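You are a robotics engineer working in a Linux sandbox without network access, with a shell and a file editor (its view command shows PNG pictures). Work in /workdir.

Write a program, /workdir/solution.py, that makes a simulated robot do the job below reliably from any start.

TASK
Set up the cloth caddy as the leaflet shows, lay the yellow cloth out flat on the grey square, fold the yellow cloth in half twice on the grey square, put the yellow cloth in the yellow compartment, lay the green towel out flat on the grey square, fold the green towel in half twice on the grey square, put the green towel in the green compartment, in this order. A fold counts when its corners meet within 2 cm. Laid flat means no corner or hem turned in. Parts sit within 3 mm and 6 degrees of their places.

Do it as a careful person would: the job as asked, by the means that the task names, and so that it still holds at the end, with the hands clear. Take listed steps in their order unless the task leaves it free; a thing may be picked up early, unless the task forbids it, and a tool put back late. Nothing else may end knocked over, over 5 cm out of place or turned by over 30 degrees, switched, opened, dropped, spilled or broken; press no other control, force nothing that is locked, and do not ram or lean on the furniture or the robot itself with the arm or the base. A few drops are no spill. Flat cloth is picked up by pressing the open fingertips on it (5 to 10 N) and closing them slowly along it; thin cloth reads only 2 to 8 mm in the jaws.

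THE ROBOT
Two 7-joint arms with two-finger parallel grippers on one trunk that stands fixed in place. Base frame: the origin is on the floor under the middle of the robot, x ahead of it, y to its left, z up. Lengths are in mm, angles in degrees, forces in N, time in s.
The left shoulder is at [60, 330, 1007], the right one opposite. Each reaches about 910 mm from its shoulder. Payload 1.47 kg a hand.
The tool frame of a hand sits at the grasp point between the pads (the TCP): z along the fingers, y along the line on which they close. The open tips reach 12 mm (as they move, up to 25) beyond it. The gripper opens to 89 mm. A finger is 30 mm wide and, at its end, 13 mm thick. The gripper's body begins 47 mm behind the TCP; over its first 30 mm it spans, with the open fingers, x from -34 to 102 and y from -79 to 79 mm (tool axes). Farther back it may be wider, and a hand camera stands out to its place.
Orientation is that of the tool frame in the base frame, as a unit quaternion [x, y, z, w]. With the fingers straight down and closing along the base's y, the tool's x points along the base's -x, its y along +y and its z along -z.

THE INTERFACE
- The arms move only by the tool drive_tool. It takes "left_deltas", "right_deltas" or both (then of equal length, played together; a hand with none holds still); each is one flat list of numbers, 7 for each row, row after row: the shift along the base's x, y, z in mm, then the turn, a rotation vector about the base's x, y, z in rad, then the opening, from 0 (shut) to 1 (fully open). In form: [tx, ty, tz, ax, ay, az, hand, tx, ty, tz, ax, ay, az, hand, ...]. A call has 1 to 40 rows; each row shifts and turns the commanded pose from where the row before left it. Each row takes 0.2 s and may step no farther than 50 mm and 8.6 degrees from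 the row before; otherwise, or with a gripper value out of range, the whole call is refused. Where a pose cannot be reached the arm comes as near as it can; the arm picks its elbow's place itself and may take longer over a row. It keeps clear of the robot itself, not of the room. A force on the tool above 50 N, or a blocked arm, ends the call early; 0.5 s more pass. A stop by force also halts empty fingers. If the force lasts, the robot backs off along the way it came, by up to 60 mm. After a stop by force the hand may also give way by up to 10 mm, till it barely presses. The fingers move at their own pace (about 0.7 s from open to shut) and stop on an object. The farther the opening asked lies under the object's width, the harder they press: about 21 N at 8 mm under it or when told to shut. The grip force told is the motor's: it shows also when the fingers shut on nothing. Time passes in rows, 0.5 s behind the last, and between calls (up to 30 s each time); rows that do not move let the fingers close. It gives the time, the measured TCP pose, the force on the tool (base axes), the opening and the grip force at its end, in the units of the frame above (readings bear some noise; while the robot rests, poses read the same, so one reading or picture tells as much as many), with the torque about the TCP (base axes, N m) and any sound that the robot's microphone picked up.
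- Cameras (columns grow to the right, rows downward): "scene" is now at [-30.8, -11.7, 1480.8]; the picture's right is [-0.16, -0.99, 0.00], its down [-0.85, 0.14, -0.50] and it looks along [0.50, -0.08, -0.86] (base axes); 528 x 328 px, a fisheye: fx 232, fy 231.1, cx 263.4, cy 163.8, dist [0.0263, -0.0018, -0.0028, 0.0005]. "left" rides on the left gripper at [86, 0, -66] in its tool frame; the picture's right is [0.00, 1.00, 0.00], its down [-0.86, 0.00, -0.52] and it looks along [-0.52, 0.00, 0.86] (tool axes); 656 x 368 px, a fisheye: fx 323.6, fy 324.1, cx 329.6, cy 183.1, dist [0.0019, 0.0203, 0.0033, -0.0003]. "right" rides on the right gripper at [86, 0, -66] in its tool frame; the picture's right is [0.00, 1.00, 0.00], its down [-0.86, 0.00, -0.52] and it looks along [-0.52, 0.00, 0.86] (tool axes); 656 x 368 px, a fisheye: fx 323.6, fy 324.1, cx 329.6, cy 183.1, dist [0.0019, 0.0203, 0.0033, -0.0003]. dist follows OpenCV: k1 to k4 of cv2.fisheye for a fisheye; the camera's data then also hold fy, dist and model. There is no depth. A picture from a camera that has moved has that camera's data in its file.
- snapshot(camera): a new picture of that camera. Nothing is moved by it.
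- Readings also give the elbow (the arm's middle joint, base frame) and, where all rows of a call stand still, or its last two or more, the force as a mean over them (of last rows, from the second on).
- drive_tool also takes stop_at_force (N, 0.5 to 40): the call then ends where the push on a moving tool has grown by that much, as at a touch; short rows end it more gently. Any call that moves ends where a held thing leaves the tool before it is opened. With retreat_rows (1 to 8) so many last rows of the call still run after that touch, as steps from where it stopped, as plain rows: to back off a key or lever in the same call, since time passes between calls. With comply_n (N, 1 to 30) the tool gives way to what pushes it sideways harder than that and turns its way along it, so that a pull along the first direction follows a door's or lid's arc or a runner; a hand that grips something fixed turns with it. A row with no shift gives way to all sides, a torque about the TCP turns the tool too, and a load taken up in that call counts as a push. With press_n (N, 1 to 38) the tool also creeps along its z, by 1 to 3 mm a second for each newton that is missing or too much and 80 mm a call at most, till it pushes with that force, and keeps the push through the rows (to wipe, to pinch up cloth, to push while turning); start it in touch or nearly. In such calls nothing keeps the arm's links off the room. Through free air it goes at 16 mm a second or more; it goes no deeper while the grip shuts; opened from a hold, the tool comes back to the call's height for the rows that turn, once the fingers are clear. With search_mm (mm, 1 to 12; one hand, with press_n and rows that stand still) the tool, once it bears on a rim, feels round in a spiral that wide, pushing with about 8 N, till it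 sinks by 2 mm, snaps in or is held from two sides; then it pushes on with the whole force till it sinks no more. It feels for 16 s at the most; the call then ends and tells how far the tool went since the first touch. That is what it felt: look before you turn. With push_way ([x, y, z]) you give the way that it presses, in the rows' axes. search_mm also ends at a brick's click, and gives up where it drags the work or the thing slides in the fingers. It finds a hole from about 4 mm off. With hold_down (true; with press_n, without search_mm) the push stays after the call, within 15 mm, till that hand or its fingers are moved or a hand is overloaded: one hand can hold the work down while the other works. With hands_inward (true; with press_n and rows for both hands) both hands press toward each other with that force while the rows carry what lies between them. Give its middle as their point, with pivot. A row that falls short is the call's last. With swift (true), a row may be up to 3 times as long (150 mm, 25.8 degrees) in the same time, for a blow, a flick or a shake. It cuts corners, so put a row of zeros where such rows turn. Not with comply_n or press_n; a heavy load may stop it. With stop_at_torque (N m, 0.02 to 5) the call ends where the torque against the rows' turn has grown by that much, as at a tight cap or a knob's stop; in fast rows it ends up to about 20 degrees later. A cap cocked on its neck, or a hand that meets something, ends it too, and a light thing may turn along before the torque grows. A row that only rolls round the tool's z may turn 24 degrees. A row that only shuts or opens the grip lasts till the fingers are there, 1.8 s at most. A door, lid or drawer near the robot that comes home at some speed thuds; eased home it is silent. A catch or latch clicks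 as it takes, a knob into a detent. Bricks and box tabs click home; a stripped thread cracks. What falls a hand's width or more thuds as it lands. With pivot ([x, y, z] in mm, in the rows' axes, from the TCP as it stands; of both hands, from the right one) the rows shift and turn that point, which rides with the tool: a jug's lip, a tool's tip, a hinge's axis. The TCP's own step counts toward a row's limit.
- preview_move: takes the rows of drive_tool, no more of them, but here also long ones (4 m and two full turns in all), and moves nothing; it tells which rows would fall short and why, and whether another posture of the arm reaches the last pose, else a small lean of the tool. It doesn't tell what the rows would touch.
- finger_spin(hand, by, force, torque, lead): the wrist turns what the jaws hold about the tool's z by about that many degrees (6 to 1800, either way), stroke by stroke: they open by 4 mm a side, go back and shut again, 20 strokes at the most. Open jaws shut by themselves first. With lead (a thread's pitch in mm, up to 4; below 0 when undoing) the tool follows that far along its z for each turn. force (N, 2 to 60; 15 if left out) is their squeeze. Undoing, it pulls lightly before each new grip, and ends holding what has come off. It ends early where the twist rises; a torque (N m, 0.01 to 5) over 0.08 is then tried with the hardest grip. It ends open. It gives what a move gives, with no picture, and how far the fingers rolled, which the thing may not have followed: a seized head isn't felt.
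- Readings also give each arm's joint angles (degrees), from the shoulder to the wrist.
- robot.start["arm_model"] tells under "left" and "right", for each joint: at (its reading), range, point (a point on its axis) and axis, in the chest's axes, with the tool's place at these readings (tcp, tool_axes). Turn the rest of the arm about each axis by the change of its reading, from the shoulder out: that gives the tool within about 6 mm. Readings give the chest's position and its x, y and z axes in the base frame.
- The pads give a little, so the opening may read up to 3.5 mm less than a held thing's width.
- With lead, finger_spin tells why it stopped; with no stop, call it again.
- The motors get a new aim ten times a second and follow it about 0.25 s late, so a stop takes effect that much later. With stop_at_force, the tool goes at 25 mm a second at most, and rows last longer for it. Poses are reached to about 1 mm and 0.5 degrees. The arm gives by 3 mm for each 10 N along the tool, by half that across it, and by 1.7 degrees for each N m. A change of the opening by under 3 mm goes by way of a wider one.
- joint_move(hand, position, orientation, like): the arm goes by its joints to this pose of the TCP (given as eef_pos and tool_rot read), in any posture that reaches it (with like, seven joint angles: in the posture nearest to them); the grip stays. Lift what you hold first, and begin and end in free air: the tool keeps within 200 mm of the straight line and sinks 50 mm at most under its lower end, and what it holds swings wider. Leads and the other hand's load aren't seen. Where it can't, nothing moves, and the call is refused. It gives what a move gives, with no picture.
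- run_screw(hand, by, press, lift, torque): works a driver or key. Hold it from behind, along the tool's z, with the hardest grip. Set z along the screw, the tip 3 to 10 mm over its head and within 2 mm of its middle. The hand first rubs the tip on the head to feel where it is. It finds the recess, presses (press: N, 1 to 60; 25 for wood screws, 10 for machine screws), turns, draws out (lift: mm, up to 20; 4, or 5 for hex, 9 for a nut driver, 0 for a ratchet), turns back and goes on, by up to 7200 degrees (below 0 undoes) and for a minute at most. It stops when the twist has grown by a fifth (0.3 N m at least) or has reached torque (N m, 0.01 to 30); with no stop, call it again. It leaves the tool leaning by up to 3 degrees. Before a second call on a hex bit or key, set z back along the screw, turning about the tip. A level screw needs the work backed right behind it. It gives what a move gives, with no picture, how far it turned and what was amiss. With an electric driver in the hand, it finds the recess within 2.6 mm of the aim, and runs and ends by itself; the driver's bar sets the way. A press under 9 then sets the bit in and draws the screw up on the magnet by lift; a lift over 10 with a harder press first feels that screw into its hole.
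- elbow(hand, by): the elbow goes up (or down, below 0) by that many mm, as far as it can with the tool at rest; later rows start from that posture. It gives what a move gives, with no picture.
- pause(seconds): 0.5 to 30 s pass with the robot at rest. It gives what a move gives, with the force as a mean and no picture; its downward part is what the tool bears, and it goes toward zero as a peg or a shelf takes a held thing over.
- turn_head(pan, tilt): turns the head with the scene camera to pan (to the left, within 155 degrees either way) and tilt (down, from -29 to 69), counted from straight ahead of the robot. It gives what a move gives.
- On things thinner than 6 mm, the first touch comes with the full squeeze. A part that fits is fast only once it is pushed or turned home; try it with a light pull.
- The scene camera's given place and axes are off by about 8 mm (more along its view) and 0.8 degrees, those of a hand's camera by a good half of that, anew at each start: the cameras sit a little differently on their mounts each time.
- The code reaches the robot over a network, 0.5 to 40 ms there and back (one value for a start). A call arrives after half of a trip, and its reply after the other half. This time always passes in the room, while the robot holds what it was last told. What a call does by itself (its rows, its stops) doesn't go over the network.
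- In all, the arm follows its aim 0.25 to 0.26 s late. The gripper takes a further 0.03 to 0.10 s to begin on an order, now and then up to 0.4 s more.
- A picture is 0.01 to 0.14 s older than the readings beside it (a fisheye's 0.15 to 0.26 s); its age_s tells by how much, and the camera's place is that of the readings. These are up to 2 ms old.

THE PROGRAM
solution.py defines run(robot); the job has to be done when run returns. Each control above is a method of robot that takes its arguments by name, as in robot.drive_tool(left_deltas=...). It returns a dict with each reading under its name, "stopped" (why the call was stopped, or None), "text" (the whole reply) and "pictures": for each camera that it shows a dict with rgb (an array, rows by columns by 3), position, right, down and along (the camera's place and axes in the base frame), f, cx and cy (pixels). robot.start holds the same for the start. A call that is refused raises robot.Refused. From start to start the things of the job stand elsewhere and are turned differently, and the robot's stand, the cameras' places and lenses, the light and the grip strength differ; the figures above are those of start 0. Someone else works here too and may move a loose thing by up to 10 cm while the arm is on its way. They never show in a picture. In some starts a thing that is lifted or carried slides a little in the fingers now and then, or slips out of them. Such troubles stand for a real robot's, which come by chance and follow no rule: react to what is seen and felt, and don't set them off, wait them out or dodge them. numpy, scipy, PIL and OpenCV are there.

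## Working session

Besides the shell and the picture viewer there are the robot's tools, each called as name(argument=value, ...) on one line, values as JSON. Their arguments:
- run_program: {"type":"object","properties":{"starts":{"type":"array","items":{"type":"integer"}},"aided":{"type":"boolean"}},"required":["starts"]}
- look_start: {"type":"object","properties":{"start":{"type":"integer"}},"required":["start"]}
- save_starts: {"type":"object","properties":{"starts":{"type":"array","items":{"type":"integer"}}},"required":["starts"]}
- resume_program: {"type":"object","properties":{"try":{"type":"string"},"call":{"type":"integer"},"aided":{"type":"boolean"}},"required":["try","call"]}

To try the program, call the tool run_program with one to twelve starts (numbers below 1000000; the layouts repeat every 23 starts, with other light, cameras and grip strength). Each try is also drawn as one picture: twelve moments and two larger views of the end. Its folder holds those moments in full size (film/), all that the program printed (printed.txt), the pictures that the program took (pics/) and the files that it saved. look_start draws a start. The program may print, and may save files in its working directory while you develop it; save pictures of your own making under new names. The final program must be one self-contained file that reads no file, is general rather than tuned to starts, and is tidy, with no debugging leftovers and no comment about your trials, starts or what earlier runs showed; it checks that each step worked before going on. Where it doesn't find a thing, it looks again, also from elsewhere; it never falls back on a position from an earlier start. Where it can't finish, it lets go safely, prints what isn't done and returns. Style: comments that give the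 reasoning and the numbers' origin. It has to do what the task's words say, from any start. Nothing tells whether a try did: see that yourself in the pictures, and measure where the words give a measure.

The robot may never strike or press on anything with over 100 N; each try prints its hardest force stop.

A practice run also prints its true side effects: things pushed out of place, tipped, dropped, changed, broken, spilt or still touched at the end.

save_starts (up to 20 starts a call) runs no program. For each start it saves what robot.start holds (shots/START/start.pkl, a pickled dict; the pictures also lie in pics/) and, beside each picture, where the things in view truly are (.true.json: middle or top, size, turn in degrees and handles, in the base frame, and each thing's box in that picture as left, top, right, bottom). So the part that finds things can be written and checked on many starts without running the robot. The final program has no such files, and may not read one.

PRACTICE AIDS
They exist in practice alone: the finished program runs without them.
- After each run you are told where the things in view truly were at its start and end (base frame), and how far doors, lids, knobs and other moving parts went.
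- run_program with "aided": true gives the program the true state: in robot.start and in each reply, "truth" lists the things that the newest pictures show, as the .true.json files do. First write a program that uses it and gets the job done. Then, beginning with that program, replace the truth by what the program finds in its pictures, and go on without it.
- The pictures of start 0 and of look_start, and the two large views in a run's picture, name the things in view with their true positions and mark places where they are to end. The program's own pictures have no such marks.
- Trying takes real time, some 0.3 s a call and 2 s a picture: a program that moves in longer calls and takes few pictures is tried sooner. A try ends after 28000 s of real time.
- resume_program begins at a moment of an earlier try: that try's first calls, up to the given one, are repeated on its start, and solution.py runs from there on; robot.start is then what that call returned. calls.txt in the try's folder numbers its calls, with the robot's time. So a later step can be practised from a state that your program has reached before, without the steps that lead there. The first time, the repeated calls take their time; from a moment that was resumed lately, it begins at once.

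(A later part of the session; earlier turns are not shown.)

View /workdir/dev/m.png

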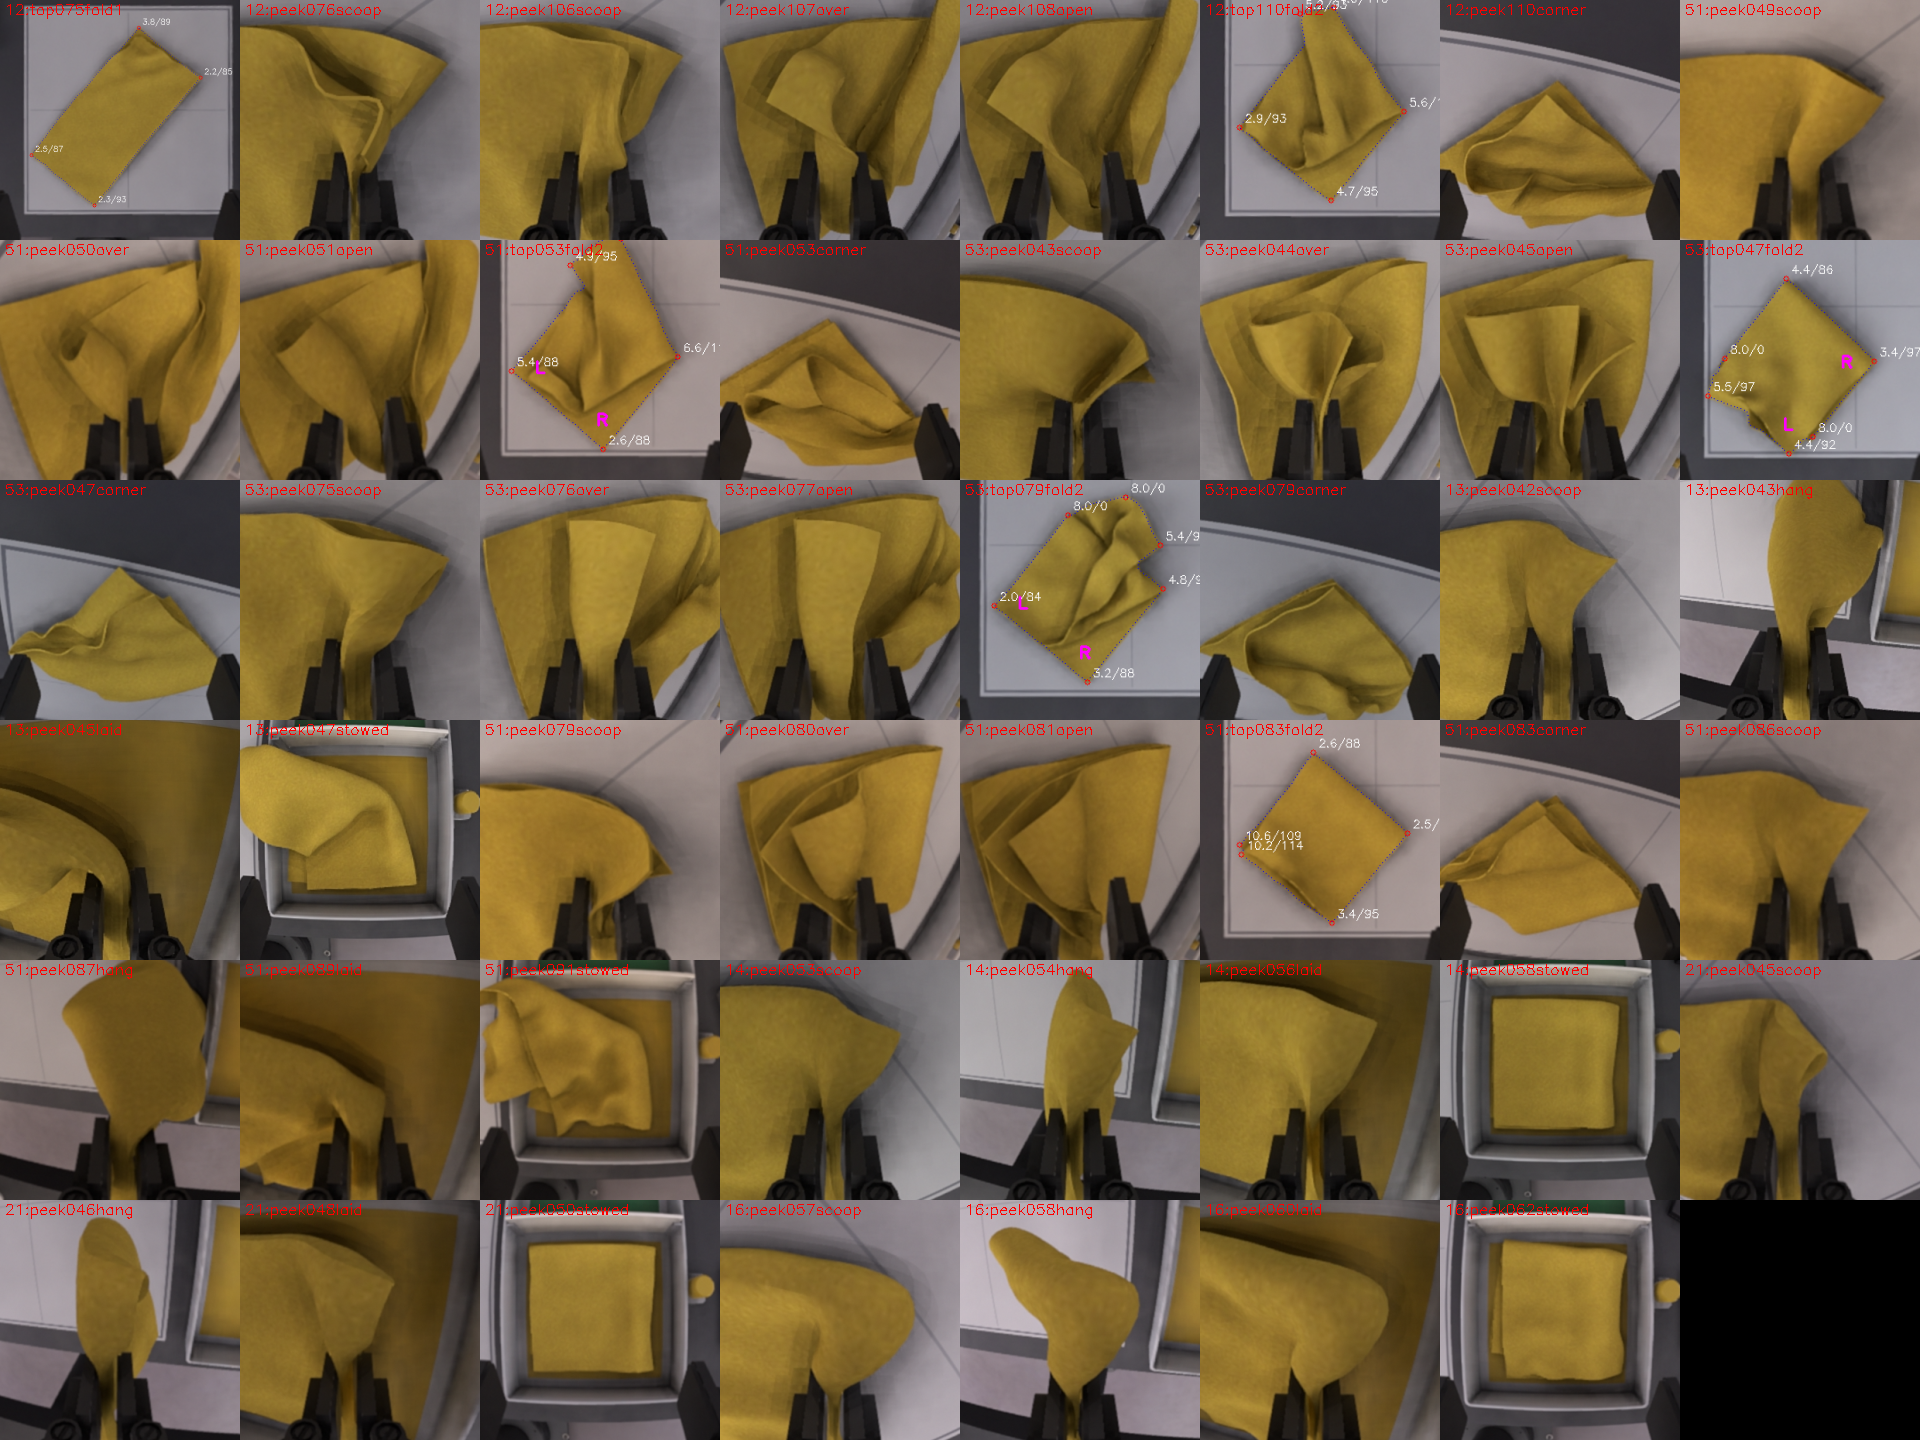

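```bash
cd /workdir; ls runs | sed 's/_start.*//' | uniq -c | tr '\n' ' '; for r in 008 009 010 011 012 013 014 015 016 017 018 019 020 021 022 023 024; do d=$(ls -d runs/${r}_* | head -1); echo "--- $r: $(grep -n -E 'press_n' $d/solution.py | wc -l) $(awk '/^def run/{p=1} p' $d/solution.py | grep -E 'for |VARIANT|force|= *\(' | head -4 | cut -c1-210)"; done
```

```text
      1 003       1 004       4 005       8 006       8 007       8 008       8 009       8 010       1 011      12 012       1 013      12 014      12 015      12 016      12 017       1 018       6 019       6 020       2 021      12 022      12 023      12 024      12 025      12 026      12 027      12 028      10 999 --- 008: 2     b.go(left=(A(500, 250, 1050), att(180)), right=(A(400, -450, 1000), att(180)))
    for t in range(4):
        b.move(L, b.p[L] + A(0, 0, 70), step=25); b.snap(L, 'held'); log('lifted', b.last['left_opening'], b.last['left_finger_force'])
--- 009: 2     b.go(left=(A(500, 250, 1050), att(180)), right=(A(400, -450, 1000), att(180)))
    for t in range(4):
        b.move(L, b.p[L] + A(0, 0, 70), step=25); b.snap(L, 'held'); log('lifted', b.last['left_opening'], b.last['left_finger_force'])
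--- 010: 2     b.go(left=(A(500, 250, 1050), att(180)), right=PARK[R])
--- 011: 2     half = (np.linalg.norm(q[0] - q[3]) + np.linalg.norm(q[1] - q[2])) / 4
    spots = {h: (mid[h] - SIDE[h] * d * 20, att(bearing(d) + (180 if h == L else 0))) for h in (L, R)}
    b.go(right=(A(600, sq[1] - 150, 900), att(90)))
    def both(x, z, w, lean=0): return {h: (A(x, sq[1] + SIDE[h] * w / 2, TABLE + z), att(270 if h == L else 90, lean, 180)) for h in (L, R)}
--- 012: 2     for k in range(30, len(P), 3):
    for h in (L, R):
        for q in cs:
            spot = np.zeros(m.shape, np.uint8); cv2.circle(spot, tuple(int(x) for x in G.px(q['tip'] + 22 * q['inward'])), 26, 1, -1)
--- 013: 1         for h, (p, a) in tg.items():
            n = 8; rs = [rot(b.a[h] + (a - b.a[h]) * k / n) for k in range(n + 1)]
            rows[h + '_deltas'] = [float(x) for k in range(n) for x in [*((p - b.p[h]) / n), *(rs[k + 1] * rs[k].inv()).as_rotvec(), 0.55]]
    for y0 in (-90, 45):
--- 014: 2     k = XS.index([int(x) for x in robot.start['left_eef_pos'][:2]]) % 12
    b.go(left=(A(500, 250, 1050), att(180)), right=PARK[R])
--- 015: 3     k = XS.index([int(x) for x in robot.start['left_eef_pos'][:2]]) % 12
    b.go(left=(A(500, 250, 1050), att(180)), right=PARK[R])
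--- 016: 4     k = XS.index([int(x) for x in robot.start['left_eef_pos'][:2]]) % 12
    for p, height, yaw, extra in ((sq + A(15, -300, 0), 340, 90, 0), (sq + A(15, -390, 0), 220, 90, 0), (sq + A(-20, -500, 0), 330, 90, 0), (div, 230, 180, 0), (sq + A(-80, -500, 0), 230, 180, 0)):
--- 017: 3         for colour in END:
    log([(n, t.get('centre'), t.get('tilt'), t.get('yaw'), t.get('foot_top_z')) for n, t in arms.truth.items() if 'peg' in n or n in ('divider', 'cloth caddy')])
--- 018: 3     for p, a in ((vec(620, -350, 140), attitude(270, 29, 90)), (vec(550, -450, 130), attitude(90))):
        for _ in range(5): arms.move(R); out.append(e(p))
        for _ in range(6): arms.sync(R); arms.move(R, p, a, wait=1); out.append(e(p))
        for _ in range(6): arms.p[R] = p + 0.5 * (arms.place(R) - p); arms.move(R, p, wait=1); out.append(e(p))
--- 019: 5     for n, off in enumerate(offs):
        method = ('tilt', 'search', 'tilt')[(n + int(top[0])) % 3]
        def state(tag): log('   ', tag, stem() - at(socket - off, SOCKET_TOP), arms.last['right_ft_force'], (arms.last['stopped'] or '')[28:90])
        ok = arms.move(R, *stem_at(SOCKET_TOP - 8), step=2, stop_at_force=3); state('plumb')
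--- 020: 3         for colour in END:
    log([(n, t.get('centre'), t.get('tilt'), t.get('yaw'), t.get('foot_top_z')) for n, t in arms.truth.items() if 'peg' in n or n in ('divider', 'cloth caddy')])
--- 021: 6     for n in range(1):
        cloth.tag = 'fold1'; shape = cloth.look(2); log('VARIANT', fold)
--- 022: 6     for n in range(3):
        cloth.tag = 'fold1'; shape = cloth.look(2); log('VARIANT', fold)
--- 023: 6     for n in range(3):
--- 024: 6     for colour in END:
        cloth.tag = 'fold1'; shape = cloth.look(2); fold = FOLDS[k % 4]; log('VARIANT', fold)
```

```bash
cd /workdir; for k in 17 19 16 51; do echo "== $k"; awk '/VARIANT/{exit} {print}' runs/028_start$k/log.txt | grep -v -e mounts -e untwist -e ^level | cut -c1-150 | sed -E 's/ +/ /g' | head -42; done
```

```text
== 17
 feel [547.5, -15.0, 0.0] 0.0 [-2.4, -1.0, 3.2]
caddy [619.337, -250.114, -0.066, 1.005] 0.13 144
divider [769.3, -444.7] 182.26 18.7 156.58
divider [774.6, -439.5] 177.13 5.25 156.54
divider [774.9, -438.8] 177.33 4.39 156.51
 grip 4.1 [-0.9, 0.0, 0.3] [-0.02, 0.02, 0.0] [-0.5, 0.2, -0.3]
caddy [619.525, -249.974, -0.046, 1.005] 0.13 137
 dip 0 True [-0.7, -0.3, -6.5] [0.5, -0.6, -0.5] [-0.02, 0.0, 0.02]
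 level 0 False [-0.5, -0.5, -7.1] [270.2, 0.5, 29.4] [1.7, -0.2, 0.2] [-0.04, -0.02, -0.05]
 level 0.6 False [-0.9, 1.1, -4.5] [270.8, -0.5, 29.2] [0.0, -0.3, 0.9] [0.1, -0.01, 0.03]
 level -0.6 False [0.7, 0.6, -6.3] [269.4, -0.0, 29.0] [0.2, 1.3, 0.8] [0.03, 0.02, 0.04]
 level 1.2 False [-1.5, 0.1, -5.2] [271.0, -0.3, 29.4] [0.3, 0.8, 1.7] [0.18, -0.02, 0.01]
 level -1.2 False [0.9, -2.9, -0.4] [269.0, 0.7, 33.5] [0.0, 2.4, 0.4] [0.05, -0.01, 0.0]
caddy [619.176, -249.973, -0.074, 1.005] 0.1 140
 dip 0 False [-0.5, 0.5, -3.6] [0.7, 0.0, -0.4] [-0.01, -0.08, 0.1]
 dip 1.5 True [0.2, 0.1, -7.4] [0.2, 0.7, -0.5] [-0.03, 0.0, -0.01]
 level 0 False [-0.1, -3.7, 0.6] [269.6, -0.1, 35.0] [0.3, 1.2, 0.4] [0.06, 0.05, -0.02]
 level 0.6 False [-0.9, -2.6, -1.6] [270.3, -0.2, 32.7] [-0.4, 3.0, 0.4] [0.06, 0.05, -0.01]
 level -0.6 False [0.3, -2.8, -2.9] [269.6, 0.4, 31.6] [0.0, 2.3, 0.7] [0.04, 0.04, -0.03]
 level 1.2 False [-1.4, -1.7, -4.9] [271.1, -0.4, 29.1] [-0.5, 0.6, 1.0] [0.21, 0.04, -0.03]
 level -1.2 False [1.5, -0.6, -4.2] [268.7, 0.5, 28.8] [0.1, 0.0, 1.4] [0.17, 0.0, 0.01]
caddy [619.681, -251.681, 0.124, 1.006] 0.08 137
 dip 0 True [-0.4, 0.6, -7.7] [2.7, -0.6, -0.2] [-0.08, -0.15, 0.17]
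 level 0 False [-0.4, -2.8, -1.2] [270.0, 0.2, 33.5] [2.8, 1.0, 0.3] [-0.02, -0.13, 0.15]
 level 0.6 False [-1.7, -1.4, -2.9] [271.0, -0.4, 31.8] [1.0, 2.7, 1.0] [-0.01, -0.01, 0.05]
 level -0.6 False [0.6, 0.1, -6.0] [269.4, 0.1, 29.2] [0.8, 3.3, -0.6] [0.09, -0.05, 0.1]
 level 1.2 False [-1.5, -1.6, -3.3] [271.3, -0.8, 31.1] [0.2, 2.7, 1.2] [0.01, 0.02, -0.04]
 level -1.2 False [2.2, -0.6, -4.6] [268.7, 0.6, 29.1] [0.1, 1.1, 1.4] [0.2, -0.01, -0.02]
caddy [619.127, -252.415, 0.034, 1.006] 0.1 112
 feel [619.1, -202.4, 54.0] 45.2 [0.3, 0.0, -0.6]
 feel [619.2, -302.4, 54.0] 47.5 [-0.6, 0.3, 0.2]
FAILED the divider was not found standing in its rest
END 213.2
[('divider', [587.0, -238.0, 768.0], 84, 118.0), ('yellow marker peg', [654.0, -471.0, 761.0], 0, -24.0), ('green marker peg', [445.0, -446.0, 761.0],
== 19
 feel [545.0, -165.0, 0.0] 0.0 [-1.5, -1.0, 4.7]
caddy [615.248, -356.693, 3.061, 1.01] 0.11 144
caddy [614.907, -356.144, 3.102, 1.009] 0.1 140
divider [723.1, -514.7] 179.93 14.25 3.09
divider [724.7, -510.4] 175.37 5.0 3.16
 grip 4.1 [0.1, -0.5, 0.2] [-0.03, -0.02, -0.05] [-0.1, 0.3, -0.7]
caddy [615.019, -356.554, 3.089, 1.01] 0.09 137
 dip 0 True [-0.2, -0.5, -8.1] [0.5, -0.2, -0.2] [0.05, -0.02, 0.0]
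 level 0 True [-0.2, 0.3, -14.2] [273.1, -1.6, 29.0] [-0.6, 3.0, 0.5] [0.03, -0.01, -0.03]
 down [0.2, -0.3, -0.6] [-0.8, 2.9, 2.6] [-0.21, 0.02, -0.02]
caddy [615.027, -356.909, 3.083, 1.01] 0.11 142
 feel [612.3, -307.0, 54.0] 53.9 [-4.9, -1.8, 12.7]
 feel [617.7, -406.8, 54.0] 53.6 [-4.9, -0.9, 11.8]
DIVIDER done 130.8
peg yellow 0.37 [506.0, -598.6, 42.0] [-0.0, -0.0, -1.0] [0.37, 1.01, 2.22, 1.01, 2.3]
peg yellow 0.36 [503.5, -599.0, 42.0] [-0.0, -0.0, -1.0] [0.36, 1.51, 1.54, 1.53, 1.54]
 grip 22.2 [0.2, 0.0, 0.3] [-0.4, -0.1, -1.2]
 plumb [0.8, -0.7, -9.5] [-2.1, 1.1, 0.7]
caddy [614.781, -356.649, 3.089, 1.01] 0.12 144
peg yellow 0.46 [550.3, -466.6, 58.0] [-0.0, -0.0, -1.0] [0.65, 0.46, 1.45, 1.52, 1.47, 1.54]
 feel [550.6, -467.3, 58.0] 57.9 [-3.5, 0.0, 9.9]
PEG done yellow 174.1
peg green 0.58 [680.5, -607.5, 42.0] [-0.0, -0.0, -1.0] [0.58, 1.39, 1.85, 1.38, 1.84]
peg green 0.49 [680.2, -608.4, 42.0] [-0.0, -0.0, -1.0] [0.49, 1.52, 1.55, 1.53, 1.57]
 grip 21.2 [-0.2, -0.3, 0.1] [0.5, 0.8, 1.1]
 plumb [0.6, -0.5, -3.0] [0.1, 0.7, -0.3]
 STOP 110 stopped in row 4 (right hand): it sank and bears again, or is held from two sides; the commanded pose is now the measured one
 searched [0.8, -0.3, -15.0] [0.5, -0.5, 1.5] 21.2
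caddy [615.155, -356.619, 3.111, 1.01] 0.15 139
peg green 0.53 [689.9, -458.4, 58.0] [-0.0, -0.0, -1.0] [0.57, 0.53, 1.46, 1.54, 1.45, 1.56]
 feel [690.9, -459.7, 58.0] 57.9 [-5.0, 1.0, 10.1]
PEG done green 221.5
== 16
 feel [552.5, -22.5, 0.0] -0.2 [-2.8, -0.4, 3.9]
caddy [620.149, -251.166, 0.02, 1.006] 0.13 144
divider [680.4, -432.9] 177.54 15.68 153.52
divider [683.1, -428.5] 177.11 5.12 153.67
 grip 3.9 [-0.3, -1.0, 0.1] [-0.01, 0.0, 0.04] [0.8, -0.3, -0.5]
caddy [620.457, -251.096, 0.039, 1.007] 0.1 139
 dip 0 True [-0.6, 0.1, -6.1] [-1.0, 0.1, -1.8] [0.02, 0.06, -0.03]
 level 0 False [-0.1, -0.2, -1.2] [270.2, -0.0, 32.4] [-0.8, 2.1, -0.3] [0.13, 0.03, -0.02]
 level 0.6 True [0.1, -1.1, -14.8] [270.6, -0.3, 29.0] [-0.8, 2.0, -0.6] [0.07, 0.01, -0.04]
 down [0.0, -2.5, -0.7] [-0.7, 0.9, 2.7] [0.22, 0.02, 0.0]
caddy [620.91, -255.092, 0.384, 1.007] 0.12 144
 feel [620.6, -205.1, 54.0] 53.9 [-3.1, -0.4, 11.3]
 feel [621.2, -305.1, 54.0] 54.1 [-3.3, 0.9, 10.2]
DIVIDER done 121.6
peg yellow 0.26 [520.9, -526.2, 42.0] [-0.0, -0.0, -1.0] [0.26, 1.04, 2.16, 1.03, 2.22]
peg yellow 0.26 [520.3, -526.8, 42.0] [-0.0, -0.0, -1.0] [0.26, 1.49, 1.54, 1.49, 1.56]
 grip 21.9 [0.1, -0.1, 0.1] [0.4, 0.6, -0.4]
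 plumb [0.3, -0.1, -4.2] [0.1, -0.2, 0.1]
 STOP 77 stopped in row 4 (right hand): it sank and bears again, or is held from two sides; the commanded pose is now the measured one
 searched [-0.1, 0.3, -16.8] [0.1, 0.7, 1.4] 21.9
caddy [620.842, -255.188, 0.383, 1.006] 0.15 144
peg yellow 0.28 [550.9, -363.4, 58.0] [-0.0, -0.0, -1.0] [0.84, 0.28, 1.62, 1.57, 1.58, 1.57]
 feel [551.6, -362.7, 58.0] 58.1 [-5.7, 0.2, 11.3]
PEG done yellow 165.5
peg green 0.53 [576.0, -564.6, 42.0] [-0.0, -0.0, -1.0] [0.53, 1.25, 1.98, 1.27, 2.12]
peg green 0.38 [576.0, -565.3, 42.0] [-0.0, -0.0, -1.0] [0.38, 1.48, 1.53, 1.49, 1.58]
 grip 22.0 [-0.8, 0.1, -0.2] [-0.7, 0.0, -0.3]
 plumb [-0.4, -0.1, -4.1] [-0.2, 0.1, 0.0]
 STOP 102 stopped in row 4 (right hand): it sank and bears again, or is held from two sides; the commanded pose is now the measured one
 searched [-4.0, -3.9, -16.3] [-1.5, -1.0, -0.1] 22.0
caddy [619.374, -257.773, -0.526, 1.007] 0.1 144
peg green 0.41 [687.4, -365.7, 58.0] [-0.0, -0.0, -1.0] [0.68, 0.41, 1.45, 1.53, 1.45, 1.52]
 feel [688.4, -365.4, 58.0] 58.2 [-5.8, -0.3, 11.0]
PEG done green 214.2
== 51
 feel [552.5, -7.5, 0.0] 0.0 [-1.3, -1.8, 4.8]
caddy [620.261, -250.651, -0.031, 1.009] 0.14 139
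divider [769.7, -430.6] 185.88 12.84 177.25
divider [775.0, -427.3] 177.28 5.05 177.17
divider [775.3, -427.1] 177.33 4.61 177.06
 grip 4.1 [0.1, -0.2, 0.3] [-0.04, 0.02, -0.02] [0.2, 0.3, -0.1]
caddy [620.456, -250.57, 0.024, 1.009] 0.1 137
 dip 0 True [-0.7, 0.6, -7.4] [-0.2, 0.4, -0.1] [-0.04, 0.01, 0.01]
 level 0 False [-0.5, -0.0, -5.1] [269.7, -0.0, 30.6] [0.8, 1.9, -1.6] [0.14, -0.02, -0.02]
 level 0.6 False [-1.3, -1.6, -2.5] [270.8, -0.2, 30.5] [-0.8, 2.4, 1.9] [0.28, 0.04, 0.02]
 level -0.6 False [0.2, -1.4, -4.7] [269.7, -0.3, 30.3] [-1.7, 2.4, 0.6] [0.18, 0.07, 0.05]
 level 1.2 False [-0.3, -1.7, -4.9] [270.4, -0.1, 29.7] [0.4, 2.7, -0.4] [0.12, -0.03, -0.05]
 level -1.2 False [1.2, -2.4, -2.4] [269.1, 0.4, 30.3] [-1.1, 0.6, 1.6] [0.22, 0.02, 0.01]
caddy [620.478, -253.253, 0.078, 1.01] 0.18 139
 dip 0 True [-0.1, -0.7, -8.0] [-1.3, -0.2, -0.2] [0.01, 0.02, -0.08]
 level 0 True [0.0, 2.3, -14.3] [270.1, -0.0, 29.0] [-1.4, 2.6, 0.4] [0.04, 0.04, -0.08]
 down [-0.3, 0.3, -0.2] [-2.7, 1.3, 4.2] [0.43, 0.07, 0.02]
caddy [620.38, -253.384, 0.113, 1.01] 0.16 144
 feel [620.3, -203.4, 54.0] 53.8 [-4.5, -0.1, 9.8]
 feel [620.5, -303.4, 54.0] 53.6 [-4.7, 0.3, 11.8]
DIVIDER done 152.9
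peg yellow 0.34 [617.2, -508.9, 11.0] [-0.2, 1.0, 0.0] [4.08, 0.34, 1.22, 2.3, 0.34]
peg yellow 0.31 [617.0, -509.5, 11.0] [-0.2, 1.0, 0.0] [3.43, 0.31, 0.31, 2.29, 0.31]
 grip 21.8 [-0.7, -0.4, -0.1] [0.3, -0.0, -0.6]
 set down [-0.1, 0.5, -0.7] 21.8 [0.2, 0.4, 0.9]
peg yellow 0.35 [603.4, 27.9, 11.0] [0.1, 1.0, 0.0] [3.35, 0.35, 4.62, 2.27, 4.61]
 grip 21.6 [0.1, -0.5, 0.3] [-0.8, 0.0, -1.0]
 set down [0.7, 0.2, 0.9] 21.6 [0.2, -0.7, 0.0]
peg yellow 0.35 [496.3, -55.9, 42.0] [-0.0, -0.0, -1.0] [0.35, 1.53, 1.47, 1.48, 1.51]
 grip 21.7 [0.2, -0.2, 0.0] [0.6, 0.7, -0.4]
 plumb [-0.1, 0.3, -4.7] [-0.5, -0.3, 0.3]
 STOP 123 stopped in row 4 (right hand): it sank and bears again, or is held from two sides; the commanded pose is now the measured one
 searched [-5.0, -1.5, -16.3] [1.1, -0.2, 0.0] 21.7
caddy [617.483, -255.901, -0.397, 1.01] 0.17 139
peg yellow 0.2 [545.9, -363.0, 58.0] [-0.0, -0.0, -1.0] [0.91, 0.2, 1.56, 1.54, 1.56, 1.53]
 feel [546.7, -362.4, 58.0] 57.8 [-4.7, 0.0, 10.4]
PEG done yellow 247.5
peg green 0.41 [728.6, -564.7, 42.0] [-0.0, -0.0, -1.0] [0.41, 0.95, 2.4, 0.97, 2.41]
peg green 0.35 [729.0, -566.5, 42.0] [-0.0, -0.0, -1.0] [0.35, 1.48, 1.54, 1.48, 1.58]
 grip 22.1 [-1.2, 0.3, -0.4] [1.1, 0.3, -0.3]
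 plumb [-0.1, -1.1, -1.9] [0.0, 0.0, 0.4]
 STOP 148 stopped in row 4 (right hand): it sank and bears again, or is held from two sides; the commanded pose is now the measured one
```

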